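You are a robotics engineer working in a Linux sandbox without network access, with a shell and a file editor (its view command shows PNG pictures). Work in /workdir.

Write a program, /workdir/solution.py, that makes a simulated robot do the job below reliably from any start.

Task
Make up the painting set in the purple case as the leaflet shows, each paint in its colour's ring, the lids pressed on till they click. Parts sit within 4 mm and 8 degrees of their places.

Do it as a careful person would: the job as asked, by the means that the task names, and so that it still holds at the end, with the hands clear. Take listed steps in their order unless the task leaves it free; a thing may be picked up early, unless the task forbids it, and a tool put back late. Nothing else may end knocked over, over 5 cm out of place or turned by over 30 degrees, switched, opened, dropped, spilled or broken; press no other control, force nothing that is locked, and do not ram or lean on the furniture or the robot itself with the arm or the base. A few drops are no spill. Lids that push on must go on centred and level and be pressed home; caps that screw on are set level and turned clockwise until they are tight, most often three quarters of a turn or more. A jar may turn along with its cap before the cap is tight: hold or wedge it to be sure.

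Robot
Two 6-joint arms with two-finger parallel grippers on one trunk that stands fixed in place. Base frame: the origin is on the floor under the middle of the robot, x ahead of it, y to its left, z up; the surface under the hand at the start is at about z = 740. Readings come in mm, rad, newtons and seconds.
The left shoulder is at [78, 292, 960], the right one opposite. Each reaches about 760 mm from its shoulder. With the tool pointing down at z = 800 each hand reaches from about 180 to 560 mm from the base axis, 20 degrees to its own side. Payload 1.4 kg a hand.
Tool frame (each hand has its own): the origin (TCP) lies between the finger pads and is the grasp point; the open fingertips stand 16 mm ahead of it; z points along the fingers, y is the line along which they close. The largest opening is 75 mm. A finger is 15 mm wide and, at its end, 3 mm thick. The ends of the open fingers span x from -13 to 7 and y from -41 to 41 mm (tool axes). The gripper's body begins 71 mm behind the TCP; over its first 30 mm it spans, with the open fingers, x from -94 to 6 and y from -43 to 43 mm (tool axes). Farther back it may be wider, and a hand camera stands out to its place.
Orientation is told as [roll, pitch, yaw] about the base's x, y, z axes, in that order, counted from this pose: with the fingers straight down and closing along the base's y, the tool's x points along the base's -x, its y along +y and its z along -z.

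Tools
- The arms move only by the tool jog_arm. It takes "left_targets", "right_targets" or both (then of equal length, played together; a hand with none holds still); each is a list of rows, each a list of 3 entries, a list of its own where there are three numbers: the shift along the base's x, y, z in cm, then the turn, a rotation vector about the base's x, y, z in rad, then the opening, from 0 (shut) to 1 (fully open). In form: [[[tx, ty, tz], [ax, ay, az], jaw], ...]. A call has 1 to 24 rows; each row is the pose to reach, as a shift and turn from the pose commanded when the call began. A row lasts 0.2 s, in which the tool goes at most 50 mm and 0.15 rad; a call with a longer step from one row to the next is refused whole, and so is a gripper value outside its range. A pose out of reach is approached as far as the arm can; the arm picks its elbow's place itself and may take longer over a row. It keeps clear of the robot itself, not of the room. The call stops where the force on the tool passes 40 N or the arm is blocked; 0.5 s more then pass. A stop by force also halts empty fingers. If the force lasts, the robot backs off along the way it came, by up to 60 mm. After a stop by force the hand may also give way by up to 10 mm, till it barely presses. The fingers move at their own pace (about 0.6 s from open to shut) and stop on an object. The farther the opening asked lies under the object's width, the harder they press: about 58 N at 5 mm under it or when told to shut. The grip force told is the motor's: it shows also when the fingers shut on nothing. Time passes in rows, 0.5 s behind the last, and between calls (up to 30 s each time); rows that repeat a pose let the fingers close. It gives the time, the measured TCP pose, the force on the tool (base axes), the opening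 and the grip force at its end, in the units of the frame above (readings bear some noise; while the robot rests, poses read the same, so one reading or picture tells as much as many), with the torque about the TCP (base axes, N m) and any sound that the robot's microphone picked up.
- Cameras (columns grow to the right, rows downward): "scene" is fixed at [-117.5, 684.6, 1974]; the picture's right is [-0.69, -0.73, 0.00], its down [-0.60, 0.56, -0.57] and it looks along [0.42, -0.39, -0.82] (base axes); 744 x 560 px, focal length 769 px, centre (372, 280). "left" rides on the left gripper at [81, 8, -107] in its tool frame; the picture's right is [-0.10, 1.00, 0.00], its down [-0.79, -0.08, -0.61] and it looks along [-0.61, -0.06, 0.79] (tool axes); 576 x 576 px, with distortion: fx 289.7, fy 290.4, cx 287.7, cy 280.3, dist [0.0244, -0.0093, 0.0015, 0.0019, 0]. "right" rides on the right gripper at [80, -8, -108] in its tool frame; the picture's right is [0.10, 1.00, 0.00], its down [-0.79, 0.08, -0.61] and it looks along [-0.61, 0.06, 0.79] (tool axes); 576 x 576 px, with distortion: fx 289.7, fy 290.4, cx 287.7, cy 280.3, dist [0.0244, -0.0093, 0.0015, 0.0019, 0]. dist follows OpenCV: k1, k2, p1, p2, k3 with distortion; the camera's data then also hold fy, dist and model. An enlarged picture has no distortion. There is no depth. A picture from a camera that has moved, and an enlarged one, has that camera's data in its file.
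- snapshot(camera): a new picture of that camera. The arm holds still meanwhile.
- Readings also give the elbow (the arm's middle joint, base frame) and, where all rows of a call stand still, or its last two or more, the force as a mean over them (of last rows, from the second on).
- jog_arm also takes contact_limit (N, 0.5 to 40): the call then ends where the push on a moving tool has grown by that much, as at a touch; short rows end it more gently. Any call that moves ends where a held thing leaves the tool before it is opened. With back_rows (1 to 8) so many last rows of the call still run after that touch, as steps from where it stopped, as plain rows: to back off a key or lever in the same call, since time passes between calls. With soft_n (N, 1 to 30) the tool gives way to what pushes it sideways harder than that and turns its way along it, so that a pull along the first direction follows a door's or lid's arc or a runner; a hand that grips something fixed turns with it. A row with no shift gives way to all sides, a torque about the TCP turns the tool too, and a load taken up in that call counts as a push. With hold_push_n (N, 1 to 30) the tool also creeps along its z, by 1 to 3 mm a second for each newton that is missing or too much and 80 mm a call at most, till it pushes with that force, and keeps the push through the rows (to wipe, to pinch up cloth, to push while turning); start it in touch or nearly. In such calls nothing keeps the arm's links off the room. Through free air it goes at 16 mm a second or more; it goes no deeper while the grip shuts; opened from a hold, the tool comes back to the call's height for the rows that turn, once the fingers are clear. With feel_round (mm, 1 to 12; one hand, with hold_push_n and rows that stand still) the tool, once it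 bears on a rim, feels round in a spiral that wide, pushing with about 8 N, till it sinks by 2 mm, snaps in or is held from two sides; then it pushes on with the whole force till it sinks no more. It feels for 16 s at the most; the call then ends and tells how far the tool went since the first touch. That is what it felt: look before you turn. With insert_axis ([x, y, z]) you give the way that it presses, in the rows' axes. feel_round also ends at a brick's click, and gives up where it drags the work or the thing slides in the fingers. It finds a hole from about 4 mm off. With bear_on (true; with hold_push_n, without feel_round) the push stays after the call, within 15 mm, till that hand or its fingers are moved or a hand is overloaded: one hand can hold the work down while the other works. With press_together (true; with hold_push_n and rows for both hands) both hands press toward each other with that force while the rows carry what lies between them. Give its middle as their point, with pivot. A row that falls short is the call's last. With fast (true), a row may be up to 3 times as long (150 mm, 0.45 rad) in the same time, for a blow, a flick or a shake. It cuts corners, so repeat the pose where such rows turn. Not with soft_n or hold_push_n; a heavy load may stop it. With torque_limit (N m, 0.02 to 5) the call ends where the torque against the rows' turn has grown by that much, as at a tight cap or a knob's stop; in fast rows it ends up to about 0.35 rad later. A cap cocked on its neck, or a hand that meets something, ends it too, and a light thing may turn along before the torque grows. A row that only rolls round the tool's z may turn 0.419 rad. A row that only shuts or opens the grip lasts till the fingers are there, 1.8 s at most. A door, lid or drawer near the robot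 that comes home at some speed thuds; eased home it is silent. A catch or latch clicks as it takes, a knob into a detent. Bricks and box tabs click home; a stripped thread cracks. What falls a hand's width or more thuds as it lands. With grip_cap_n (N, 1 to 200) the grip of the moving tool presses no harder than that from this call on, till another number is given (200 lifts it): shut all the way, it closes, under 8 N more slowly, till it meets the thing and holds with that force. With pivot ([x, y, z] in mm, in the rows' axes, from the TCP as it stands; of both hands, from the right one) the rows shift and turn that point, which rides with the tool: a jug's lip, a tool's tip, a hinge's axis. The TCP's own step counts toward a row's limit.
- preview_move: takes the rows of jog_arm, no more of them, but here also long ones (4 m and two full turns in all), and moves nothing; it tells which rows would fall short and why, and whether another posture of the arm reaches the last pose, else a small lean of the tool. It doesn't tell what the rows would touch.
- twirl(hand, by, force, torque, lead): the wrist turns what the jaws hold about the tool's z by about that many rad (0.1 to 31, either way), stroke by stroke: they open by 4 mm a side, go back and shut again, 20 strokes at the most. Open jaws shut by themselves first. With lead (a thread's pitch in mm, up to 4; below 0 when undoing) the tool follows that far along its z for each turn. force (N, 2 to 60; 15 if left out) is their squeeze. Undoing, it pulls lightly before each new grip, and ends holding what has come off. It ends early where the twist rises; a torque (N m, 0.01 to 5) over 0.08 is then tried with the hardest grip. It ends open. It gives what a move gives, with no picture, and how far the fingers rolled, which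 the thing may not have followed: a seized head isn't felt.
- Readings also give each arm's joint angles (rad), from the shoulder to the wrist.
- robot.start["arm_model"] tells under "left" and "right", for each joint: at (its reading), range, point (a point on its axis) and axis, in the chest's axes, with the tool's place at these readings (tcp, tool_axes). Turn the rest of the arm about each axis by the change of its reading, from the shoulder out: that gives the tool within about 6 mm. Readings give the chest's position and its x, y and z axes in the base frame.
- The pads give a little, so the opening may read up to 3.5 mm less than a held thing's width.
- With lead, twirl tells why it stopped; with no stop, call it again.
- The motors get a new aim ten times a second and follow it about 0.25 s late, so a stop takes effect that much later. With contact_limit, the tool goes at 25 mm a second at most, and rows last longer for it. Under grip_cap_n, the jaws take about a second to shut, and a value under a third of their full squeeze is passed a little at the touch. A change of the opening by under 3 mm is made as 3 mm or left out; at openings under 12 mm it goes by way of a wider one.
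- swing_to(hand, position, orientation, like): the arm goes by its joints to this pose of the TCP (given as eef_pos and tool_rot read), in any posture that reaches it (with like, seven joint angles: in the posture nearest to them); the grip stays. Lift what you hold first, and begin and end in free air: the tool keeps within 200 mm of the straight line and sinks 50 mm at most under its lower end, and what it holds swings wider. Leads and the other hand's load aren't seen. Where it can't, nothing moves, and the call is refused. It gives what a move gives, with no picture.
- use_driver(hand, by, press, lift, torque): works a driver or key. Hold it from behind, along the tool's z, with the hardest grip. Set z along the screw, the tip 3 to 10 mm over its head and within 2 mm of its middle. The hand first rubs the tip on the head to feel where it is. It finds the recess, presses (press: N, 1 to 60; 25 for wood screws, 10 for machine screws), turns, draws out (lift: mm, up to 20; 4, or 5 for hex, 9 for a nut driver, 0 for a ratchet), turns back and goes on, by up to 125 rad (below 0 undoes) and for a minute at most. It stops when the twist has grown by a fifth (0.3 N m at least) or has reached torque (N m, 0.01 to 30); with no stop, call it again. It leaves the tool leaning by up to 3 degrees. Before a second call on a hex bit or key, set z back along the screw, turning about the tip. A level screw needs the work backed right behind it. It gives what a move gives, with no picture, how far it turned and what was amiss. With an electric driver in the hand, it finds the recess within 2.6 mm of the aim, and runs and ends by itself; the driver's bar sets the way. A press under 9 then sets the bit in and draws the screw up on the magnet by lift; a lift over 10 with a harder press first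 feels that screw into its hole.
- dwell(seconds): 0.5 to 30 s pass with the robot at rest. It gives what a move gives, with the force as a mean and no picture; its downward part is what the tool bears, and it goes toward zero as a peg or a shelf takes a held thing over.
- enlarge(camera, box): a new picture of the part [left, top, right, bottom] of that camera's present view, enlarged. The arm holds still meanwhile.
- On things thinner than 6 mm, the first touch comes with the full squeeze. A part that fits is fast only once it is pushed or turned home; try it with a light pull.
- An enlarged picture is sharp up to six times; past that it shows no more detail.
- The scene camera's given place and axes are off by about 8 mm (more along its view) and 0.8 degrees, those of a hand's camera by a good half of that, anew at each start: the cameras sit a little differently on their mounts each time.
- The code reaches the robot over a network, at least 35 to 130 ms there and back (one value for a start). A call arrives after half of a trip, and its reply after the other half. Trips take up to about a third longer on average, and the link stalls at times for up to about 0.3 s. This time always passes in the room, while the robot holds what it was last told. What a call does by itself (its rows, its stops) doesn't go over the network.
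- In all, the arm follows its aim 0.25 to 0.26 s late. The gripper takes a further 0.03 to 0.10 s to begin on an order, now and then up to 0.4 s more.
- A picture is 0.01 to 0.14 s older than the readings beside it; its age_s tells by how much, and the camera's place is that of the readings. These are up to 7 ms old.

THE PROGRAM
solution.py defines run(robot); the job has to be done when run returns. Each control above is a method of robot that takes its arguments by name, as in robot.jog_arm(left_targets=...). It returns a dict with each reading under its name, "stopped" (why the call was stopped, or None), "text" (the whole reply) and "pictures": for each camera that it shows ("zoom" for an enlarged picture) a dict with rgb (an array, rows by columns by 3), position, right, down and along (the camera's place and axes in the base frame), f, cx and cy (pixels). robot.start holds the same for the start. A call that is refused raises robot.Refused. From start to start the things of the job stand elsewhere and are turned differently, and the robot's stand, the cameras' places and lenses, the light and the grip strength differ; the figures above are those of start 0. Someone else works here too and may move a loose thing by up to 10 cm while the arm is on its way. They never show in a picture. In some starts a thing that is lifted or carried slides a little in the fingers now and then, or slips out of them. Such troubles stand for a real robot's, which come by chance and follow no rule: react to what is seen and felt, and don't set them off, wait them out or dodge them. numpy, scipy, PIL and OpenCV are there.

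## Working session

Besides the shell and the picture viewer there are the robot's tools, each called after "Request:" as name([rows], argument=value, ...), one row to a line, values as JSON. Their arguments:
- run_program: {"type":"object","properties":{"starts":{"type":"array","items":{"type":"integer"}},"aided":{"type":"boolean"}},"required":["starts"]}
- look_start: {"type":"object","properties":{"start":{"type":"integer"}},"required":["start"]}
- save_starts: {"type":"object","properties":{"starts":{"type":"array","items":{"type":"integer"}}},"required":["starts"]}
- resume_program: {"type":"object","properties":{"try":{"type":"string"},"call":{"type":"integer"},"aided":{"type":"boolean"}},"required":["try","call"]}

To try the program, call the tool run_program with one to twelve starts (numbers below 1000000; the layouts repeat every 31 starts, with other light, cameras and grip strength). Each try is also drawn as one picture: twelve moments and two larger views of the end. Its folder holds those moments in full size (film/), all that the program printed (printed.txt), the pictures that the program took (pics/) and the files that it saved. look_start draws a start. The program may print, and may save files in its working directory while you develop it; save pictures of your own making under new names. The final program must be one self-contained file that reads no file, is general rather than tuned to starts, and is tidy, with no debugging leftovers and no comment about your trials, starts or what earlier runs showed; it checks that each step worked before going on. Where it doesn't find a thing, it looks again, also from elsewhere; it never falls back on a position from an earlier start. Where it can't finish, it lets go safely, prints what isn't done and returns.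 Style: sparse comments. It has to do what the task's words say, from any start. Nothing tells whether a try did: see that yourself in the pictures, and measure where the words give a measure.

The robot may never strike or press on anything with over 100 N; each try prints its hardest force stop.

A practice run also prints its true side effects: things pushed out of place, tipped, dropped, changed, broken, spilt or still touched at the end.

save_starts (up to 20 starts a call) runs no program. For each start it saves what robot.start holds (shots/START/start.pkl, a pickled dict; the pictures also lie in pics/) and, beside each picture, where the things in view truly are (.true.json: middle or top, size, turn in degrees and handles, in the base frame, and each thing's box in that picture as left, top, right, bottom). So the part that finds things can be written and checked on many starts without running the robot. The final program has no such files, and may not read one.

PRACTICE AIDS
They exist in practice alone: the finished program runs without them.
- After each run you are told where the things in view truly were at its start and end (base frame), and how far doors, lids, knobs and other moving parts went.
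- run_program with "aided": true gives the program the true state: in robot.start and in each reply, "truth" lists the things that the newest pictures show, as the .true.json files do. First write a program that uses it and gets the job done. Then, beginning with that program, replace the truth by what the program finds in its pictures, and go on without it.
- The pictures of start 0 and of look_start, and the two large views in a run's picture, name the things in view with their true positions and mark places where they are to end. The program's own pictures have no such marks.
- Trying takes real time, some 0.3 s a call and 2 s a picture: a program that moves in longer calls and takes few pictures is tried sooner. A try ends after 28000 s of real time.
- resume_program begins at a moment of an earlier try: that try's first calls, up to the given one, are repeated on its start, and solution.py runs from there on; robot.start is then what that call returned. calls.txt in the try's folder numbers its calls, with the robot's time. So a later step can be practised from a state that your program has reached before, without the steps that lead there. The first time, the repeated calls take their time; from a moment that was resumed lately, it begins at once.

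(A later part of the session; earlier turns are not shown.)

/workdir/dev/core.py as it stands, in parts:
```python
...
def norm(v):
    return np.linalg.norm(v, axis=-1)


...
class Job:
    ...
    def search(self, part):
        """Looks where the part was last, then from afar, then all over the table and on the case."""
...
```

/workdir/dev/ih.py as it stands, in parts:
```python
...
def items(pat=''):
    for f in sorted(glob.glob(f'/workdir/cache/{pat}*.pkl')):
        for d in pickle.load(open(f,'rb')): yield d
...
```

```bash
cd /workdir && cat src/50_rig.py; sed -n 1,200p runs/046_start267/notes.txt | grep -n "" | tail -5; grep -nE "^\[(23[6-9]|24[0-9]|25[0-9]|26[0-9]|27[0-9])\]" runs/046_start267/notes.txt | cut -c1-220
```

```text
class Setback(Exception):
    """A step did not turn out as planned."""


class Refusal(Setback):
    pass


class Rig:
    """Moves the arms and takes pictures in true, calibrated coordinates.

    The joints are soft: they stop short of their aim by LAG, and a force is made by aiming past the pose.
    Each joint is brought to a fine pose from one known side, from SLACK away."""
    LAG = np.array([2.8, 8.0, 3.0, 2.0, 3.5, 3.0]) / 1000
    SLACK = np.array([14.0, 26.0, 18.0, 18.0, 14.0, 14.0]) / 1000
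    CREEP = np.array([1, 0.6, 0.35, 0.17, 0.05, 0])
    GIVE = 1 / np.array([80.0, 75.0, 80.0, 10.0, 10.0, 10.0]) + FLEX

    def __init__(self, robot):
        self.robot, self.pictures, self.clicks = robot, robot.start["pictures"], 0
        self.take(robot.start)
        self.aim, self.jaw = dict(self.read), dict.fromkeys(SIDE, 75.0)
        self.white = {name: View(picture).white for name, picture in self.pictures.items()}
        self.cal = Calibration({hand: inv(self.read[hand]) @ given_pose(self.pictures[hand]) for hand in SIDE})
        self.way, self.miss = np.ones(6), np.zeros(6)

    def take(self, state):
        self.state = state
        turns = {hand: Rotation.from_euler("xyz", state[hand + "_tool_rot"]).as_matrix() for hand in SIDE}
        self.read = {hand: pose(state[hand + "_eef_pos"], turns[hand] @ DOWN) for hand in SIDE}

    def order(self, control, arguments):
        try:
            self.take(control(**arguments))
        except self.robot.Refused as refusal:
            raise Refusal(f"a move was refused: {refusal}")
        self.clicks += "snap" in self.state["text"]
        return self.state["stopped"]

    def settle(self, hand, stop=None):
        """Takes the aim back to where the arm stands, as a move that was cut short leaves it unknown."""
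        self.aim[hand] = self.read[hand]
        with contextlib.suppress(Refusal):
            self.order(self.robot.swing_to, self.posture(hand, inverse(hand, self.aim[hand])[0]))
        if stop:
            raise Setback(stop)

    def q(self, hand):
        return np.delete(self.state[hand + "_joint angles"], 2)

    def opening(self, hand):
        return self.state[hand + "_opening"]

    def tool(self, hand):
        q = self.q(hand)
        return self.cal.tool(hand, q) @ inv(forward(hand, q)) @ self.read[hand]

    def sent(self, hand):
        return inverse(hand, self.aim[hand])[0]

    def joints(self, hand, T, least=0.3):
        """Joint angles for tool poses, shifted to keep `least` mm of reach, the wrist's range and off the trunk."""
        q, spare = self.cal.joints(hand, T)
        inward = unit((root(hand) - T[..., :3, 3]) * [1, 1, 0])
        ahead = crowding(hand, forward(hand, q), self.opening(hand)).clip(0)
        shift = inward * (least - spare).clip(0)[..., None] + vec(ahead, 0, 0)
        for _ in range(8):
            q = self.cal.joints(hand, pose(shift) @ T)[0]
            shift = shift + inward * 130 * (q[..., 3:4] - HIGH[3]).clip(0)
        return q.clip(LOW, HIGH)

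    @staticmethod
    def posture(hand, q):
        T = forward(hand, q)
        return dict(hand=hand, position=T[:3, 3].tolist(), like=np.insert(q, 2, 0).tolist(),
                    orientation=Rotation.from_matrix(T[:3, :3] @ DOWN).as_euler("xyz").tolist())

    def go(self, hand, q):
        """Goes to a posture through free air, row by row where a swing is refused."""
        try:
            stop = self.order(self.robot.swing_to, self.posture(hand, q))
        except Refusal:
            note("SWING REFUSED")  # dev
            return self.play(hand, np.linspace(self.sent(hand), q, 16))
        self.aim[hand] = forward(hand, q)
        if stop:
            self.settle(hand, stop)

    def play(self, hand, rows, jaws=None, **options):
        """Goes through rows of joint angles."""
        jaws = np.broadcast_to(self.jaw[hand] if jaws is None else jaws, len(rows)).clip(0, 75)
        todo = list(zip(forward(hand, np.clip(rows, LOW, HIGH)), jaws))
        while todo:
            first, aim, targets = self.aim[hand], self.aim[hand], []
            while todo and len(targets) < 24 and norm(between(first, aim)[3:]) < 2.3:
                x, self.jaw[hand] = between(aim, todo[0][0]), todo[0][1]
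                steps = int(max(norm(x[:3]) / 49.5, norm(x[3:]) / 0.145)) + 1
                aim, todo = nudged(aim, x / steps), todo[steps == 1:]
                x = between(first, aim)
                targets.append([(x[:3] / 10).tolist(), x[3:].tolist(), float(self.jaw[hand] / 75)])
            stop = self.order(self.robot.jog_arm, {hand + "_targets": targets, **options})
            self.aim[hand] = aim
            if stop or "out of reach" in self.state["text"]:
                note("STOP" if stop else "OUT OF REACH", self.state["text"][-200:])  # dev
                self.settle(hand, stop)

    def route(self, hand, stations, step):
        """Rows from the present command through true tool poses, eased in and out at each."""
        rows, share = [self.sent(hand)], np.linspace(0, 1, 41)
        stations = [self.tool(hand)] + list(stations)
        room = [np.clip(self.cal.joints(hand, T)[1], 0.3, 12) for T in stations]
        room[1:-1] = np.maximum(room[1:-1], min(room[0], room[-1]) + 2)
        for A, B, ends in zip(stations, stations[1:], zip(room, room[1:])):
            q = self.joints(hand, sweep(hand, A, B, len(share)), np.interp(share, (0, 1), ends))
            starting = (len(rows) == 1) & (abs(q[20] - q[0]) > 0.005)
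            lead = np.where(starting, np.sign(q[20] - q[0]) * self.LAG, rows[-1] - q[0])
            q = (q + (1 - share[:, None]) ** 2 * lead).clip(LOW, HIGH)
            dense = forward(hand, q)
            moves = np.array([between(S, T) for S, T in zip(dense, dense[1:])])
            paces = [norm(moves[:, :3]) / step, norm(moves[:, 3:]) / 0.14, abs(np.diff(q, axis=0)).max(1) / 0.18]
            cost = np.r_[0, np.cumsum(np.max(paces, 0) + 1e-6)]
            k = np.arange(int(cost[-1] + 2.2)) + 0.5
            marks = np.cumsum(np.minimum(np.minimum(k, k[::-1]) / 2.2, 1))
            rows += list(vec(*[np.interp(marks / marks[-1] * cost[-1], cost, c) for c in q.T]))
        return np.array(rows[1:])

    def move(self, hand, *stations, jaw=None, step=45.0, rest=0):
        rows = self.route(hand, stations, step)
        self.play(hand, np.r_[rows, np.tile(rows[-1], (rest, 1))], jaw)

    def arrive(self, hand, *stations, jaw=None, step=45.0):
        """Creeps onto the last pose from the sides that a descent from there keeps; gives whether it got there."""
        q = self.joints(hand, raised(stations[-1], np.array([0, -10])))
        self.way = np.where(q[1] - q[0] < -0.002, -1, 1)
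        rows = self.route(hand, stations, step)
        blend = np.linspace(0, 1, min(len(rows), 4) + 1)[1:, None]
        rows[-len(blend):] += blend * self.way * (self.LAG - self.SLACK)
        self.play(hand, np.r_[rows, q[0] + self.way * (self.LAG - self.SLACK * self.CREEP[:, None])], jaw)
        off = between(self.tool(hand), self.cal.tool(hand, q[0]))
        self.miss = off.clip(-8, 8) * [0.7, 0.7, 0.7, 0, 0, 0]
        return norm(off[:3]) < 15

    def descent(self, hand, T, top):
        """Rows that come straight down onto T from `top` mm above it, after `arrive`."""
        steady = np.linspace(top - 5, 2, max(int(top / 9), 1) + 1)
        heights = np.r_[top - np.array([0, 0, 0.5, 1.5, 3]), steady, 0.5, 0]
        fade = np.r_[1, self.CREEP, np.zeros(len(heights))][:len(heights), None]
        return self.joints(hand, raised(nudged(T, self.miss), heights)) + self.way * (self.LAG - self.SLACK * fade)

    def led(self, rows):
        """Rows that go on from a descent, each joint led by its lag in the way that it turns."""
        way, out = self.way, []
        for before, q in zip(rows, rows[1:]):
            way = np.where(abs(q - before) > 0.002, np.sign(q - before), way)
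            out.append(q + way * self.LAG)
        return np.array(out)

    def push(self, hand, q, point, force):
        """The change of aim that makes a point of the tool bear on things with this force, in N."""
        q = q[..., None, :]
        lever = (forward(hand, q + 1e-4 * np.eye(6)) - forward(hand, q)) @ np.r_[point, 1] / 0.1
        return self.GIVE * (lever[..., :3] @ force[..., None])[..., 0]

    def grip(self, hand, force):
        """Shuts the fingers with the aim taken back to where the arm stands, as their motion frees its joints."""
        self.play(hand, [inverse(hand, self.read[hand])[0]] * 2, [self.jaw[hand], 0], grip_cap_n=force)

    def look(self, name, box=None):
        height, width = self.pictures[name]["rgb"].shape[:2]
        reply = self.robot.enlarge(camera=name, box=[float(b) for b in (box or (0, 0, width, height))])
        view = View(reply["pictures"]["zoom"], name, self.white[name])
        self.white[name] = view.white
        if name == "scene":
            for hand in SIDE:
                hide_arm(view, self.cal.camera(view), self.cal.base(hand) @ np.array(links(hand, self.q(hand))))
        else:
            view.q, view.opening = self.q(name), self.opening(name)
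            self.read[name] = view.given @ inv(self.cal.mounts[name])
            hide_gripper(view, self.cal.mount(name), 1.5)
        cam = self.cal.camera(view)
        view.hidden |= behind_platform(cam[:3, 3], view.rays(cam, vec(*np.meshgrid(*map(np.arange, view.size)))))
        return view

    def look_at(self, name, points):
        """An enlarged picture that takes in these points."""
        p = self.pictures[name]
        cam = nudged(given_pose(p), self.cal.of("scene")) if name == "scene" else \
            self.tool(name) @ self.cal.mount(name)
        v = apply(inv(cam), points)
        size = np.array(p["rgb"].shape[1::-1])
        u = (p["f"] * v[:, :2] / np.maximum(v[:, 2:], 1) + [p["cx"], p["cy"]]).clip(0, size)
        half = size / 2 * max((np.ptp(u, axis=0) / size).max(), 1 / 6)
        middle = ((u.max(0) + u.min(0)) / 2).clip(half, size - half)
        return self.look(name, [*(middle - half), *(middle + half)])
196:[196] lying red [ 0.2 -0.  -0.1] 737.84 0.96 0.95 1.00
197:[196] PLAN red [ 636.9 -362. ] right 27.00 red 0.48
198:[198] confirm red [ 0.2 -0.8 -0.1] [ 0.3  0.5 -0. ] 0.90 0.81 1.00
199:[198] around [ 2.3 -2.1 -1. ] -2.14 [ 0.  -0.6  0.2] miss [ 2.1 -1.3 -0.9] [0.9 0.3 1.5]
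200:[200] confirm red [ 0.1  0.1 -0.1] [0.2 0.5 0. ] 0.92 0.82 1.00
239:[237] case right 103 0.82
240:[237] seated yellow [-1.  -0.2  0.2] [-0.6 -0.1  0. ] 0.81 1.00 1.00
241:[237] PLAN lid [ 492.  -589.8] right 19.00 blue 4.12
242:[240] lying lid [ 2.4  2.6 -2.1] 737.89 1.00 1.00 1.00
243:[240] rough lid 0.75 4.37
244:[241] lying lid [ 0.   0.  -0.1] 737.83 1.00 1.00 1.00
245:[241] rough lid 0.75 4.47
246:[241] PLAN lid [ 494.4 -587.2] right 19.00 blue 4.12
247:[243] confirm lid [-0.2  0.4 -0.2] [ 0.4 -0.2 -0. ] 0.96 0.87 1.00
248:[243] around [ 1.7 -2.   0.1] -2.59 [-0.5 -0.7  0.1] miss [ 1.9 -2.4  0.3] [ 1.1 -0.5  1.3]
249:[244] gripped 34.70 34.97 24.90
250:[245] in hand [-0.2 -0.3  2.9] [ 0.9 -0.1 -0. ] 0.99 0.80 2
251:[245] sides [inf 1.9]
252:[248] in hand [-2.3  0.3 -2.8] [-0.7 -4.5 -0. ] 0.55 0.86 2
253:[249] case right 90 0.84
254:[249] poise [2.4 1.8 2.1] [0.  4.4 0.2] miss [ 0.  -0.4 -0.4]
255:[249] confirm blue [-0.8  0.  -0.6] [ 0.2  0.1 -0. ] 0.82 0.90 0.28
256:[250] EDGE lid u [-1.   0.1] end [-2.4 -1.  -2.5] [-0.8 -3.   0.2]
257:[250] sides [inf 0.9]
258:[252] in hand [ 0.1 -0.  -0.1] [ 0.1 -0.1  0. ] 0.56 0.89 0
259:[253] case right 100 0.85
260:[253] poise [ 0.7 -0.2 -0.3] [-0.4  0.1 -0.2] miss [-0.2 -0.3  0. ]
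261:[253] confirm blue [ 0.3  0.3 -0.6] [ 0.3  0.1 -0. ] 0.89 0.95 0.50
262:[254] EDGE lid u [-1.   0.1] end [-2.3 -1.2 -2.3] [-0.8 -3.2 -0.1]
263:[254] sides [inf 0.9]
264:[256] in hand [-0.1  0.   0.1] [ 0.   0.1 -0. ] 0.56 0.88 0
265:[257] case right 94 0.81
266:[257] poise [ 2.2  0.2 -0.1] [-0.4 -0.  -0.1] miss [ 0.5  0.1 -0.1]
267:[257] confirm blue [ 0.1  0.1 -0.6] [ 0.2  0.1 -0. ] 0.88 0.93 0.43
268:[258] EDGE lid u [-1.   0.1] end [-1.2 -1.2 -2.8] [-1.1 -3.  -0.1]
269:[258] sides [inf 0.9]
270:[260] in hand [ 0. -0. -0.] [-0.   0.   0.1] 0.57 0.90 3
271:[261] case right 101 0.86
272:[261] poise [ 0.7  0.4 -0.1] [-0.4 -0.  -0.3] miss [0.1 0.4 0.1]
273:[261] confirm blue [ 0.5 -0.1 -0.6] [ 0.3  0.1 -0. ] 0.89 0.94 0.47
274:[262] EDGE lid u [-1.   0.1] end [-1.4  0.4 -2.5] [-1.  -2.7  0. ]
275:[262] sides [inf 0.9]
276:[264] in hand [ 0. -0. -0.] [-0. -0. -0.] 0.56 0.90 2
277:[265] case right 96 0.81
278:[265] poise [ 1.8  0.2 -0.4] [-0.2  0.2  0.1] miss [ 0.5  0.1 -0.1]
279:[265] confirm blue [ 0.3 -0.4 -0.7] [ 0.3  0.1 -0. ] 0.88 0.95 0.47
280:[266] EDGE lid u [-1.   0.1] end [-4.4  1.  -2.5] [-1.  -2.8 -0. ]
281:[266] sides [inf 0.9]
282:[268] in hand [-0.  0.  0.] [0.1 0.1 0. ] 0.42 0.86 1
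283:[269] case right 95 0.83
284:[269] poise [ 2.7 -0.6  1.2] [-0.2 -0.2 -0.2] miss [ 1.3 -0.2  1.1]
285:[269] confirm blue [ 0.7 -0.2 -0.8] [ 0.3  0.1 -0. ] 0.83 0.88 0.32
286:[270] EDGE lid u [-1.   0.1] end [ 1.7 -1.4 -8.7] [-0.8 -2.5 -0.1]
287:[270] PRESS 22
288:[273] case right 133 0.88
289:[273] seated lid [-0.2  0.1 -0. ] [ 0.3  0.3 -0. ] 0.99 1.00 1.00
290:[273] PLAN lid [ 419.2 -411.3] right 19.00 pink 4.12
291:[275] lying lid [ 0.4  2.6 -0.8] 739.17 1.00 1.00 1.00
292:[275] rough lid 0.74 5.89
293:[276] lying lid [ 0. -0. -0.] 739.14 1.00 1.00 1.00
294:[276] rough lid 0.74 5.38
295:[276] PLAN lid [ 419.7 -408.7] right 19.00 pink 4.12
296:[278] confirm lid [ 0.4  0.3 -0.6] [ 0.5  0.  -0. ] 0.99 0.87 1.00
297:[278] around [ 0.6 -1.4 -1.6] -1.34 [-0.  -0.3  0. ] miss [ 0.2 -1.6 -1.1] [ 1.1 -0.4  1.5]
298:[279] gripped 34.70 34.97 21.40
```

```bash
cd /workdir && grep -n -B12 -A8 "something holds" runs/046_start248/notes.txt | cut -c1-220; echo; grep -n -B10 -A6 "does not show between" runs/046_start271/notes.txt | cut -c1-220
```

```text
231-[237] closer pink [ 619.3 -148.9  742.3] ('pink', array([ 620.7, -148.5,  739.3]), np.float64(0.2108543350002922), np.float64(0.9665220305052706)) 0.97
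232-[237] scan right lost []
233-[237] PLAN yellow [ 417.9 -234.6] left 40.00 yellow 4.42
234-[242] lying yellow [ 0.2  0.5 -1. ] 739.04 0.95 0.95 1.00
235-[243] lying yellow [-0.  0. -0.] 739.00 0.96 0.96 1.00
236-[243] PLAN yellow [ 418.  -234.1] left 40.00 yellow 3.32
237-[245] confirm yellow [0.4 0.3 0.1] [ 0.2 -0.1  0. ] 0.96 0.89 1.00
238-[245] around [ 0.5  2.  -2.4] 1.68 [ 0.  -0.   0.3] miss [ 0.1  1.7 -2.5] [-0.  -0.5  2.3]
239-[247] confirm yellow [ 0.5 -0.1 -0. ] [ 0.2 -0.1  0. ] 0.94 0.90 1.00
240-[247] around [ 0.3 -0.7  2.7] -0.18 [-0.3 -0.1 -0.2] miss [-0.2 -0.5  2.8] [0.  0.8 0.3]
241-[249] confirm yellow [-0.5 -0.1 -0.1] [ 0.3 -0.1 -0. ] 0.97 0.89 1.00
242-[249] around [-0.8  0.6 -4.5] -0.20 [ 0.   0.1 -0.1] miss [-0.2  0.7 -4.4] [-0.1  0.4  2.5]
243:[249] SETBACK yellow something holds the hand up
244-[256] closer yellow [ 417.1 -232.2  741.2] ('yellow', array([ 418.1, -232.2,  738.5]), np.float64(0.24553730495172768), np.float64(0.9748163822184481)) 0.97
245-[256] scan right lost []
246-[256] PLAN yellow [ 418.1 -232.2] left 45.00 yellow 7.37
247-[262] lying yellow [-1.  -2.9  0.8] 739.32 0.95 0.95 1.00
248-[263] lying yellow [ 0.   0.  -0.1] 739.25 0.96 0.96 1.00
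249-[263] PLAN yellow [ 417.2 -235. ] left 45.00 yellow 6.49
250-[265] confirm yellow [ 0.4 -0.2  0. ] [ 0.3 -0.1  0. ] 0.80 0.89 1.00
251-[265] around [2.1 0.4 2. ] 2.12 [-0.5 -0.1 -0.1] miss [1.6 0.6 2. ] [-0.1 -0.3  0.5]

202-[208] case left 97 0.76
203-[208] poise [-0.4 -2.8  1.4] [-0.4 -0.6 -0.6] miss [ 0.8 -0.9  1.7]
204-[209] EDGE blue u [-0.8  0.6] end [-0.6 -0.3 -9.2] [0.2 0.2 0.5]
205-[211] case left 114 0.70
206-[211] seated blue [ 0.3 -0.3  0.1] [1.3 1.  0. ] 0.75 1.00 1.00
207-[211] PLAN red [ 674.5 -107.4] right 45.00 red 4.62
208-[216] lying red [-4.  10.6  4.1] 739.70 0.91 0.91 1.00
209-[217] lying red [ 0.   0.  -0.2] 739.54 0.95 0.94 1.00
210-[217] PLAN red [670.6 -96.9] right 45.00 red 3.61
211-[219] confirm red [0. 0. 0.] [0. 0. 0.] 0.00 0.00 0.00
212:[219] SETBACK red it does not show between the f
213-[223] closer red [675.  -95.9 734.9] ('red', array([669.7, -98. , 739.6]), np.float64(0.05888685568819957), np.float64(0.9694851669893255)) 0.97
214-[223] scan right lost []
215-[223] PLAN red [669.7 -98. ] right 45.00 red 7.25
216-[225] lying red [ 1.2  0.9 -0.1] 739.46 0.93 0.93 1.00
217-[226] lying red [0.2 0.  0.3] 739.81 0.97 0.97 1.00
218-[226] PLAN red [671.1 -97.1] right 45.00 red 7.48
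```

```bash
cd /workdir && cat src/60_sight.py; ls runs/046_start267 runs/046_start267/pics | head -20; cat dev/ph.py; cat dev/pp.py
```

```text
def in_frame(T, mm, deg):
    """A prior whose spreads are given along the axes of T."""
    M = np.kron(np.eye(2), T[:3, :3])
    return M @ stiffness(mm, deg) @ M.T


class Sight:
    """Keeps the calibration and the world up to date from pictures."""

    def __init__(self, rig, world):
        self.rig, self.cal, self.world = rig, rig.cal, world

    def mask(self, view, cam, bodies):
        """Hides (model, pose) pairs in a copy of the view."""
        view = copy.copy(view)
        view.hidden = view.hidden.copy()
        for model, T in bodies:
            P = apply(T, body_points(model))
            depth = (P - cam[:3, 3]) @ cam[:3, 2]
            if depth.min() > 10:
                view.hide(view.project(cam, P), 1.0 * view.f / depth.mean())
        return view

    def before(self, view, cam, part, T):
        """Hides what stands between the camera and a part at T."""
        view = copy.copy(view)
        view.hidden = view.hidden.copy()
        limit = (T[:3, 3] - cam[:3, 3]) @ cam[:3, 2] - 15
        top = vec(*np.mgrid[-160:160:33j, -104:104:21j], RIM).reshape(-1, 3)
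        for P in [apply(self.cal.case(), top)] + [apply(S, body_points(model)) for model, S in self.bodies(part)]:
            depth = (P - cam[:3, 3]) @ cam[:3, 2]
            P = P[(depth > 10) & (depth < limit)]
            if len(P) > 2 and P[:, 2].max() > T[2, 3]:
                view.hide(view.project(cam, P), 8)
        return view

    def bodies(self, without=None):
        return [(p.model, self.world.pose_of(p)) for p in self.world.parts if p is not without]

    def round_case(self):
        return apply(self.cal.case(), rectangle(-185, 185, -129, 129) + FOAM * UP)

    def case(self, view, bodies=(), rough=False):
        """The case's pose as it shows in this view, or None."""
        filled = [p.place for p in self.world.parts if p.place]
        cam = self.cal.camera(view)
        view = self.mask(view, cam, bodies)
        eye = inv(self.cal.case()) @ cam
        if rough:
            eye = align_case_roughly(view, eye, stiffness(20, 4))
        eye, information, good, share = align_case(view, eye, stiffness(10, 3), filled)
        if good < 25 or share < (0.6 if good < 60 else 0.4):
            note("no case", view.name, good, share)  # dev
            return None
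        noise = stiffness(0.05, 0.01) if view.name == "scene" else stiffness(0.5, 0.15)
        self.cal.learn(view.name, lambda x: inv(self.cal.case(x)) @ self.cal.camera(view, x), eye, information, noise)
        cam = self.cal.camera(view)
        eye = align_case(view, inv(self.cal.case()) @ cam, stiffness(1.0, 0.25), filled, (4, 3), eye)[0]
        note("case", view.name, good, share)  # dev
        return cam @ inv(eye)

    def fingers(self, view):
        mount, information = align_fingers(view, self.cal.mount(view.name), (12, 8, 4, 3))
        if information is None:
            return False
        self.cal.learn(view.name, lambda x: self.cal.mount(view.name, x), mount, information, stiffness(0.4, 0.15))
        return True

    def fit_at(self, view, xy, choices, span, lean=np.eye(3)):
        """The best fit round a spot, at any height that the part may lie at there, or None."""
        model, cam = choices[0][0], self.cal.camera(view)
        uneven = self.world.on_case(xy, 20) or model.name == "brush" or upset(lean)
        prior, best = FAR_OFF if view.name == "scene" else ASKEW if uneven else LYING, None
        for z in self.world.grounds(model, xy):
            fit = best_fit(view, cam, np.r_[xy, z], choices, span, prior, lean)
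            if fit and (best is None or fit.share > best.share + 0.1):
                best = fit
        return best

    def closer(self, view, model, T):
        """What lies at T, told from its likes in an enlarged picture, or None. A lost part may lie any way up."""
        view, xy = self.rig.look_at(view.name, apply(T, body_points(model) * [3, 3, 1])), T[:2, 3]
        if model.name == "brush":
            return self.fit_at(view, xy, [(model, yaw_of(T))], 16)

        def merit(fit):
            agrees = fit and face_agrees(view, self.cal.camera(view), fit.model, fit.pose)
            return fit.share - 0.12 * upset(fit.pose) if agrees else 0

        fits = [self.fit_at(view, xy, UPRIGHTS, 16)]
        if merit(fits[0]) < 0.8:
            for lost in {p.model for p in self.world.lost() if p.near is not None and p.model.name != "brush"}:
                fits += [self.fit_at(view, xy, turns_of(lost), 22, lean) for lean in LEANS]
        best = max(fits, key=merit)
        note("closer", model.name, T[:3, 3], best and (best.model.name, best.pose[:3, 3], slant(best.pose), best.share), merit(best))  # dev
        best and show(view, self.cal.camera(view), best)  # dev
        return best if merit(best) >= 0.6 else None

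    def scan(self, view, low, high):
        """Takes in the parts that show on the table between two corners."""
        world = self.world

        def skip(P):
            return world.on_case(P, 6) or world.behind_leaflet(P) > 0

        for fit in detect(view, self.cal.camera(view), low, high, skip, self.fit_at):
            known = any(norm(p.xy - fit.pose[:2, 3]) < 20 for p in world.loose(fit.model.name))
            fit = fit if known or view.name == "scene" else self.closer(view, fit.model, fit.pose)
            if fit and not skip(fit.pose[:3, 3]):
                world.absorb(fit)
        note("scan", view.name, "lost", [p.model.name for p in world.lost()])  # dev

    def seek(self, view, part, xy):
        """Looks for one part all round a spot, also on the case and among other things."""
        world, model, cam = self.world, part.model, self.cal.camera(view)
        for place in world.places(model.name) * (model.name != "lid"):
            if self.seated(view, model, place, 0.65):
                part.pose, part.place = self.cal.case() @ home(model, place), place
                return
        bodies = [(m, T) for m, T in self.bodies() if m is model or m.name not in PAINTS]
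        known = [unit(apply(T, UP * m.height) - cam[:3, 3]) for m, T in bodies]
        spots = [xy + d for d in itertools.product(np.arange(-150, 151, 50), repeat=2)]
        spots = [spot for spot in spots if world.behind_leaflet(spot) < 0]
        fits = [self.fit_at(view, spot, turns_of(model), 30) for spot in spots]
        fits = sorted((f for f in fits if f and f.model is model), key=lambda f: -f.share)
        for T in [f.pose for f in fits] + self.patches(view, model, spots):
            ray = apply(T, UP * model.height) - cam[:3, 3]
            if all(norm(unit(ray) - k) * norm(ray) > 12 for k in known):
                known.append(unit(ray))
                fit = self.closer(view, model, T)
                if fit and fit.model is model:
                    world.put(part, fit.pose)
                    return

    def patches(self, view, model, spots):
        """Rough poses for the largest patches of a part's colours that no known part accounts for."""
        cam = self.cal.camera(view)
        view = self.mask(view, cam, self.bodies())
        found = [match(view, cam, np.r_[spot, TABLE], [(model, 0)], 30)[0] for spot in spots]
        best = []
        for score, _, T in sorted(found, key=lambda f: -f[0]):
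            apart = all(norm(T[:2, 3] - other[:2, 3]) > 35 for other in best)
            if score > 200 and apart and self.world.behind_leaflet(T[:2, 3] + [25, 0]) < 0:
                best.append(T)
        return best[:3]

    def lying(self, view, part, span=22):
        """The part's pose where it is thought to lie, or None."""
        model, cam = part.model, self.cal.camera(view)
        if upset(part.pose):
            return self.still_upset(view, part, span)
        choices = [(model, yaw_of(part.pose) + a * DEG) for a in ((0, -9, 9) if model.symmetry else (0,))]
        free = self.fit_at(view, part.xy, choices, span)
        if free is None and model.name in FIGURES:
            free = self.fit_at(view, part.xy, turns_of(model), span)
            free = free if free and free.share > 0.8 else None
        if free is None:
            free = Fit(view.about(cam, part.pose[:3, 3], 70), cam, model, part.pose, LYING, (7, 4, 2.5, 1.5, 1))
            if free.share < 0.7:
                return None
        T = level(free.pose, self.world.ground(model, free.pose))
        fit = Fit(view.about(cam, T[:3, 3], 70), cam, model, T, stiffness([15, 15, 1.5], [0.5, 0.5, 15]), (1.5, 1, 1),
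                  free.pose)
        fit = (fit if fit.share > free.share - 0.2 else free).sharpen(view, cam)
        note("lying", model.name, between(part.pose, fit.pose)[:3], fit.pose[2, 3], fit.share, free.share, fit.shown)  # dev
        show(view, cam, fit)  # dev
        return fit.pose if fit.share > 0.5 and face_agrees(view, cam, model, fit.pose) else None

    def still_upset(self, view, part, span):
        """The same for a part that is not upright, whose faces may lie in shade."""
        model, cam = part.model, self.cal.camera(view)
        fits = [self.fit_at(view, middle_of(model, part.pose)[:2], [(model, 0)], span, part.pose[:3, :3]),
                Fit(view.about(cam, part.pose[:3, 3], 70), cam, model, part.pose, ASKEW, (7, 4, 2.5, 1.5, 1))]
        fits = [f for f in fits if f and f.share > 0.65 and abs(slant(f.pose) - slant(part.pose)) < 20]
        fit = max(fits, key=lambda f: f.share, default=None)
        note("upset", model.name, fit and (between(part.pose, fit.pose)[:3], slant(fit.pose), fit.share))  # dev
        fit and show(view, cam, fit)  # dev
        return fit.pose if fit and face_agrees(view, cam, model, fit.pose) else None

    def confirm(self, view, model, T, prior):
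        """The pose of a part that is expected at T, or None."""
        cam = self.cal.camera(view)
        fits = [Fit(view, cam, model, T, prior, reaches).sharpen(view, cam) for reaches in ((1,), (3, 2, 1.5, 1))]
        fit = max(fits, key=lambda f: f.crisp + 0.15 * f.share)
        note("confirm", model.name, between(T, fit.pose)[:3], between(T, fit.pose)[3:] / DEG, fit.share, fit.crisp, fit.shown)  # dev
        show(view, cam, fit)  # dev
        return fit.pose if fit.share + fit.crisp > 0.9 else None

    def in_jaws(self, view, part):
        """The pose of the part between the open fingers, or None."""
        view = self.before(view, self.cal.camera(view), part, part.pose)
        T = self.confirm(view, part.model, part.pose, stiffness([2.5, 2.5, 1], [1, 1, 2]))
        return self.lying(view, part, 12) if T is None else T

    def under_lid(self, view, T, lid):
        """The pose of a lid at T, moved to where its pot shows; `lid` is where the held lid is."""
        pot = raised(T, FLOOR - LID_ON)
        colour = min(PAINTS, key=lambda c: norm(apply(self.cal.case(), [*PAINTS[c], 0])[:2] - T[:2, 3]))
        view = self.mask(view, self.cal.camera(view), [(MODELS["lid"], lid)])
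        seen = self.confirm(view, Sunk(MODELS[colour], FOAM - FLOOR + 1), pot, stiffness([1.2, 1.2, 0.7], 0.3))
        return T if seen is None else pose((seen - pot)[:3, 3]) @ T

    def in_hand(self, view, part, held):
        """The part's pose in the tool's frame, looked for about `held`, or None."""
        model, cam = part.model, self.cal.camera(view)
        tool = cam @ inv(self.cal.mount(view.name))
        guess = tool @ held
        view = self.before(view, cam, part, guess)
        near, straight, wide = [in_frame(tool, *s) for s in (([2, 1, 2], [1, 2.5, 2]), ([8, 1, 8], [0.3, 0.3, 1]),
                                                             ([10, 1.5, 10], [3, 15, 8]))]
        fits = [Fit(view, cam, model, guess, prior, reaches).sharpen(view, cam, near)
                for prior, reaches in ((near, (1,)), (straight, (2.5, 1.5, 1)), (near, (2.5, 1.5, 1, 1)))]
        slid = []
        for x, z, pitch in itertools.product((0, -5, 5), (0, -5, 5, 10), (0, -12, 12)):
            start = nudged(guess, np.r_[tool[:3, :3] @ [x, 0, z], tool[:3, 1] * pitch * DEG])
            slid += [Fit(view, cam, model, start, prior, (4, 2.5, 1.5, 1)) for prior in (wide, straight)[:1 + (x == 0)]]
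        for fit in sorted(slid, key=lambda f: -f.share):
            if len(fits) < 8 and all(norm(between(f.pose, fit.pose) * [1, 1, 1, 25, 25, 25]) > 1.2 for f in fits):
                fits.append(fit.sharpen(view, cam, wide))

        def merit(fit):
            x = between(guess, fit.pose)
            return fit.crisp + 0.15 * fit.share - 0.03 * np.log1p(x @ near @ x)

        best = max(fits, key=merit)
        note("in hand", between(guess, best.pose)[:3], between(guess, best.pose)[3:] / DEG, best.share, best.crisp, fits.index(best))  # dev
        show(view, cam, best)  # dev
        return inv(tool) @ best.pose if best.share + best.crisp > 0.8 else None

    def seated(self, view, model, place, least=0.4):
        """Whether such a part shows in this place, by its outline and the colour of its top."""
        cam, T = self.cal.camera(view), self.cal.case() @ home(model, place)
        if model.name == "brush":
            fit, top = self.bedded(view, cam, T), 1.0
        else:
            shown = model if model.name == "lid" else Sunk(model, FOAM - FLOOR + 1)
            fit = Fit(view, cam, shown, T, stiffness([1.5, 1.5, 0.7], 2), (2.5, 1.5, 1))
            hue, rim = model.layers[-1]
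            u = view.project(cam, apply(T, rim * [0.5, 0.5, 1]))
            top = (hue_maps(sample(view.log, u[None]), view.white)[hue] * view.shows(u)).mean()
        off = between(T, fit.pose)
        note("seated", model.name, off[:3], off[3:] / DEG, fit.share, fit.shown, top)  # dev
        show(view, cam, fit)  # dev
        return min(fit.share, (1 + top) / 2) > least and norm(off[:3]) < 3.5

    @staticmethod
    def bedded(view, cam, T):
        """The best fit of a brush that lies in its slot at T, or with either end up on the foam."""
        shown, prior = Sunk(MODELS["brush"], 4.7), in_frame(T, [0.7, 1.5, 0.5], [0.5, 1, 0.3])
        fits = [Fit(view, cam, shown, T @ pose((0, 4 * up, 4 * abs(up)), rx(3.7 * up * DEG)), prior, (2.5, 1.5, 1))
                for up in (0, 1, -1)]
        return max(fits, key=lambda f: f.sharpen(view, cam).crisp + 0.3 * f.share + 0.06 * (f is fits[0]))
runs/046_start267:
calls.txt
film
film.png
fit_0043.jpg
fit_0044.jpg
fit_0046.jpg
fit_0048.jpg
fit_0050.jpg
fit_0053.jpg
fit_0057.jpg
fit_0059.jpg
fit_0060.jpg
fit_0062.jpg
fit_0064.jpg
fit_0066.jpg
fit_0070.jpg
fit_0072.jpg
fit_0073.jpg
fit_0075.jpg
"""ph.py RUN:n ... : pictures with what is hidden tinted"""
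import sys; sys.path.insert(0,'/workdir/dev')
from rp import *
ims=[]; RS={}
for a in sys.argv[1:]:
    r,n=a.split(':'); n=int(n); R=RS.setdefault(r,None) or Run(r); RS[r]=R
    while R.L[n]['call']!='enlarge': n-=1
    cal=R.cal(n); v=R.view(n,cal); cam=cal.camera(v); im=(255*(v.rgb/255.)**0.7).astype(np.uint8)
    m=behind_platform(cam[:3,3],v.rays(cam,vec(*np.meshgrid(*map(np.arange,v.size)))))
    im[m]=im[m]*0.6+[100,0,0]; im[v.hidden>0]=im[v.hidden>0]*0.6+[0,0,100]
    print(a,n,v.name,cam[:3,3],'base',cal.x[6:9],cal.x[23:26],'scene',cal.x[34:37], 'white',v.white)
    cv2.putText(im,a[4:]+f' {n}',(5,25),0,.9,(255,255,0),2); ims.append(im)
mont(ims,cols=4,h=380)
"""pp.py RUN cols height n n n : montage of the pictures of these calls"""
import sys; sys.path.insert(0,'/workdir/dev')
from rec import *; from mont import mont
import glob
d=sorted(glob.glob('/workdir/runs/'+sys.argv[1]+'*'))[0]; L={l['n']:l for l in load(d) if 'call' in l}
ims=[]
for n in map(int,sys.argv[4:]):
    while 'zoom' not in L[n]['r']['pictures']: n-=1
    im=pic(L[n])['rgb'].copy(); cv2.putText(im,str(n),(5,25),0,.9,(255,255,0),2); ims.append(im)
mont(ims,cols=int(sys.argv[2]),h=int(sys.argv[3]) or None)
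```

```bash
cd /workdir && python3 - <<'E'
import cv2, numpy as np
ims=[cv2.resize(cv2.imread(f'runs/046_start267/fit_{n:04d}.jpg'),(520,520)) for n in (245,248,249,252,268,269)]
cv2.imwrite('/tmp/m.png', np.vstack([np.hstack(ims[:3]),np.hstack(ims[3:])]))
E
ls runs/046_start267 | grep -E "fit_02[4-7]"
```

```text
fit_0240.jpg
fit_0241.jpg
fit_0243.jpg
fit_0245.jpg
fit_0248.jpg
fit_0249.jpg
fit_0252.jpg
fit_0253.jpg
fit_0256.jpg
fit_0257.jpg
fit_0260.jpg
fit_0261.jpg
fit_0264.jpg
fit_0265.jpg
fit_0268.jpg
fit_0269.jpg
fit_0273.jpg
fit_0275.jpg
fit_0276.jpg
fit_0278.jpg
```

View /tmp/m.png

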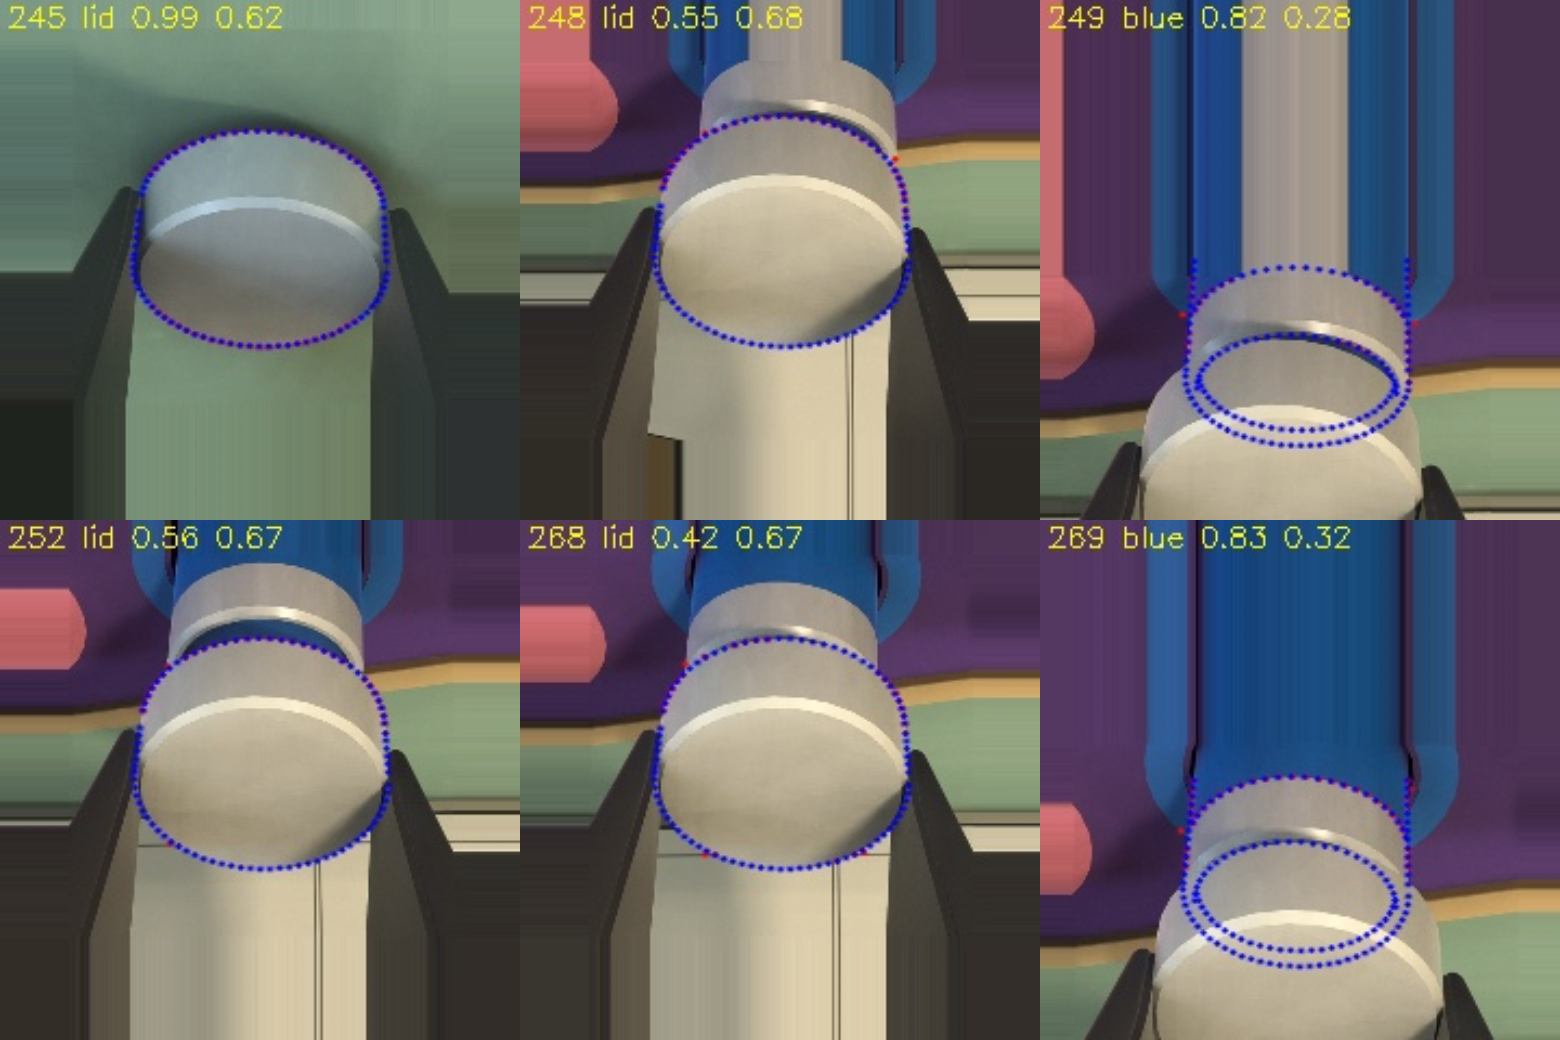

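```bash
cd /workdir && cat > dev/ls.py <<'E'
import re,glob,sys,collections,numpy as np
cnt=collections.Counter(); ok=[];bad=[]; per=[]
for d in sorted(sum([glob.glob(f'runs/{p}_*/notes.txt') for p in sys.argv[1:]],[])):
    k=0; mine=[]; ns=[]
    for l in open(d):
        if ' PLAN ' in l:
            k=0; hand=re.search('left|right',l).group()
        m=re.search(r'EDGE lid u \[(.*?)\] end \[(.*?)\] \[(.*?)\]',l)
        if m:
            u,e,r=[np.array(g.split(),float) for g in m.groups()]; k+=1
            u=u/np.linalg.norm(u); far=u*np.sign(u[0]) if abs(u[0])>0.2 else u*np.nan
            row=(k,e[:2]@u,e[:2]@far,e[:2]@[-u[1],u[0]],e[2],u[0]>0)
            (ok if e[2]<-3.2 else bad).append(row)
            if e[2]<-3.2: cnt[k]+=1; mine.append(f'{hand[0]}{"+" if u[0]>0 else "-"}{k}:{e[:2]@u:.1f}')
    print(d[5:18],*mine)
print(sorted(cnt.items()))
ok=np.array(ok);bad=np.array(bad)
for s in (0,1):
    o=ok[ok[:,5]==s]; b=bad[bad[:,5]==s]
    print('u forward' if s else 'u back',len(o),len(b),'ok along u',o[:,1].mean().round(2),o[:,1].std().round(2),'bad',b[:,1].mean().round(2),b[:,1].std().round(2))
E
python3 dev/ls.py 041 042 044 046
```

```text
041_start137/ l-1:0.4 r-1:-1.7 r-1:-2.2 r-1:-0.8 l-1:-2.4
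041_start140/ r-1:-0.5 r-1:-0.6 r-1:-0.7 r-1:-0.5 l-1:-0.2
041_start143/ r-6:-2.4 r-1:-1.4 r-3:-0.1 r-1:-1.6 r-1:-0.4
041_start144/ r+1:-0.7 r-1:-0.8 r-1:-1.1 r-1:-1.0 l-1:0.3
041_start146/ r-1:-0.4 r+2:-0.4 r-1:-0.4 r-3:-0.9 r-1:0.7
041_start147/ r-1:-0.8 r-1:-0.1 r-1:-0.5 r-1:-0.6 r-3:-1.4
041_start148/ r+1:-0.7 r+1:-0.1 r-1:-0.2 r-1:-1.7 l+1:1.0
041_start149/ r+1:-0.2 r+3:-0.2 r+1:0.6 r+1:-0.1 r+1:-0.1
041_start151/ r-1:0.6 r-1:-2.0 r-1:-0.1 r-1:-1.4 r-1:0.6
041_start154/ r-1:-1.7 r-1:-0.5 r+1:-0.6 r-1:-0.8
041_start155/ r-1:-1.4 r-1:-0.4 r-1:-0.5 l-1:0.9 l-1:-0.3
041_start159/ r-1:-1.5 r-1:0.0 r-1:-0.8 r-1:-0.7
042_start125/
042_start126/
042_start137/
042_start146/
044_start154/ r+1:-0.8 r+1:-0.7 r-1:-1.8 r-1:-1.3 l-1:-1.1
044_start155/ r-1:-1.0 r-1:-1.9 r-1:-0.9 l-1:0.5 l-1:0.4
044_start159/ r-1:-1.0 r-1:-0.8 l-1:-1.9 l+1:-0.4 r-1:-0.7
044_start160/ r-1:-0.9 r-1:-1.8 r-1:-0.4 l-1:0.3 l-1:-0.0
044_start162/ r-1:0.1 r-1:-1.1 r-1:-0.9 l-1:0.8 l-1:0.3
044_start163/ r+1:1.7 r-1:-1.4 r-1:-0.0 l-1:-0.2 l-1:0.3
044_start165/ r+1:-0.2 r-1:-1.3 r-1:-0.9 r-1:-0.5 r-1:0.4
044_start167/ r+1:0.7 r+1:0.2 r+1:0.5 r+1:1.2 r-1:-1.0
044_start176/ r+1:0.7 r+1:0.1 r+1:0.2 r+1:0.1 r+1:-0.1
044_start181/ r+1:-1.0 r+1:-0.4 r-1:-1.0 r-1:-0.7 r+1:-0.3
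044_start183/ r-1:-1.1 r-1:-2.1 r-1:-1.0 r-3:-0.7 l-1:-1.2
044_start184/ r+1:0.3 r+1:0.4 r+1:0.1 r-1:-0.3 r-1:-1.5
046_start248/ r-1:-0.8 r-1:-1.0 r-1:-0.9 l-1:0.7 l-1:0.3
046_start253/ r-1:-1.0 r-1:-1.7 r-1:-0.4 l-1:0.7 l-1:0.8
046_start255/ r-1:-1.7 r-1:-1.8 r-1:-0.5 l-1:0.6 l-1:1.1
046_start256/ r-1:-0.6 r-1:-0.9 r-1:0.1 l-1:0.2 l-1:0.3
046_start258/ r+1:1.0 r-1:-1.3 r-1:-0.8 r-1:-0.5 l-1:-0.3
046_start267/ r-6:-1.8 r-4:-1.7 r-1:-0.6 r-3:-0.9 r-1:-0.2
046_start268/ r+1:0.9 r-3:-0.6 r-1:-0.8 r-1:-2.2 l-1:0.0
046_start270/ r-1:-0.3 r-1:0.9 r-1:0.4 r-1:0.4 r-1:0.9
046_start271/ r-1:-1.6 r-1:-1.6 r-1:-1.5 r-1:-1.1 r-1:-1.7
046_start272/ r+1:-0.5 r-1:-1.6 r-1:-0.4 r-1:-0.9 l+1:0.5
046_start273/ r+1:0.9 r+3:0.1 r+1:0.2 r+1:1.3 r+1:0.8
046_start275/ r-1:-0.2 r-1:-0.5 r-1:-0.8 r-1:-1.4 r-1:-0.3
[(1, 166), (2, 1), (3, 8), (4, 1), (6, 2)]
u back 138 86 ok along u -0.67 0.8 bad 0.1 2.31
u forward 40 4 ok along u 0.15 0.63 bad 1.02 2.05
```

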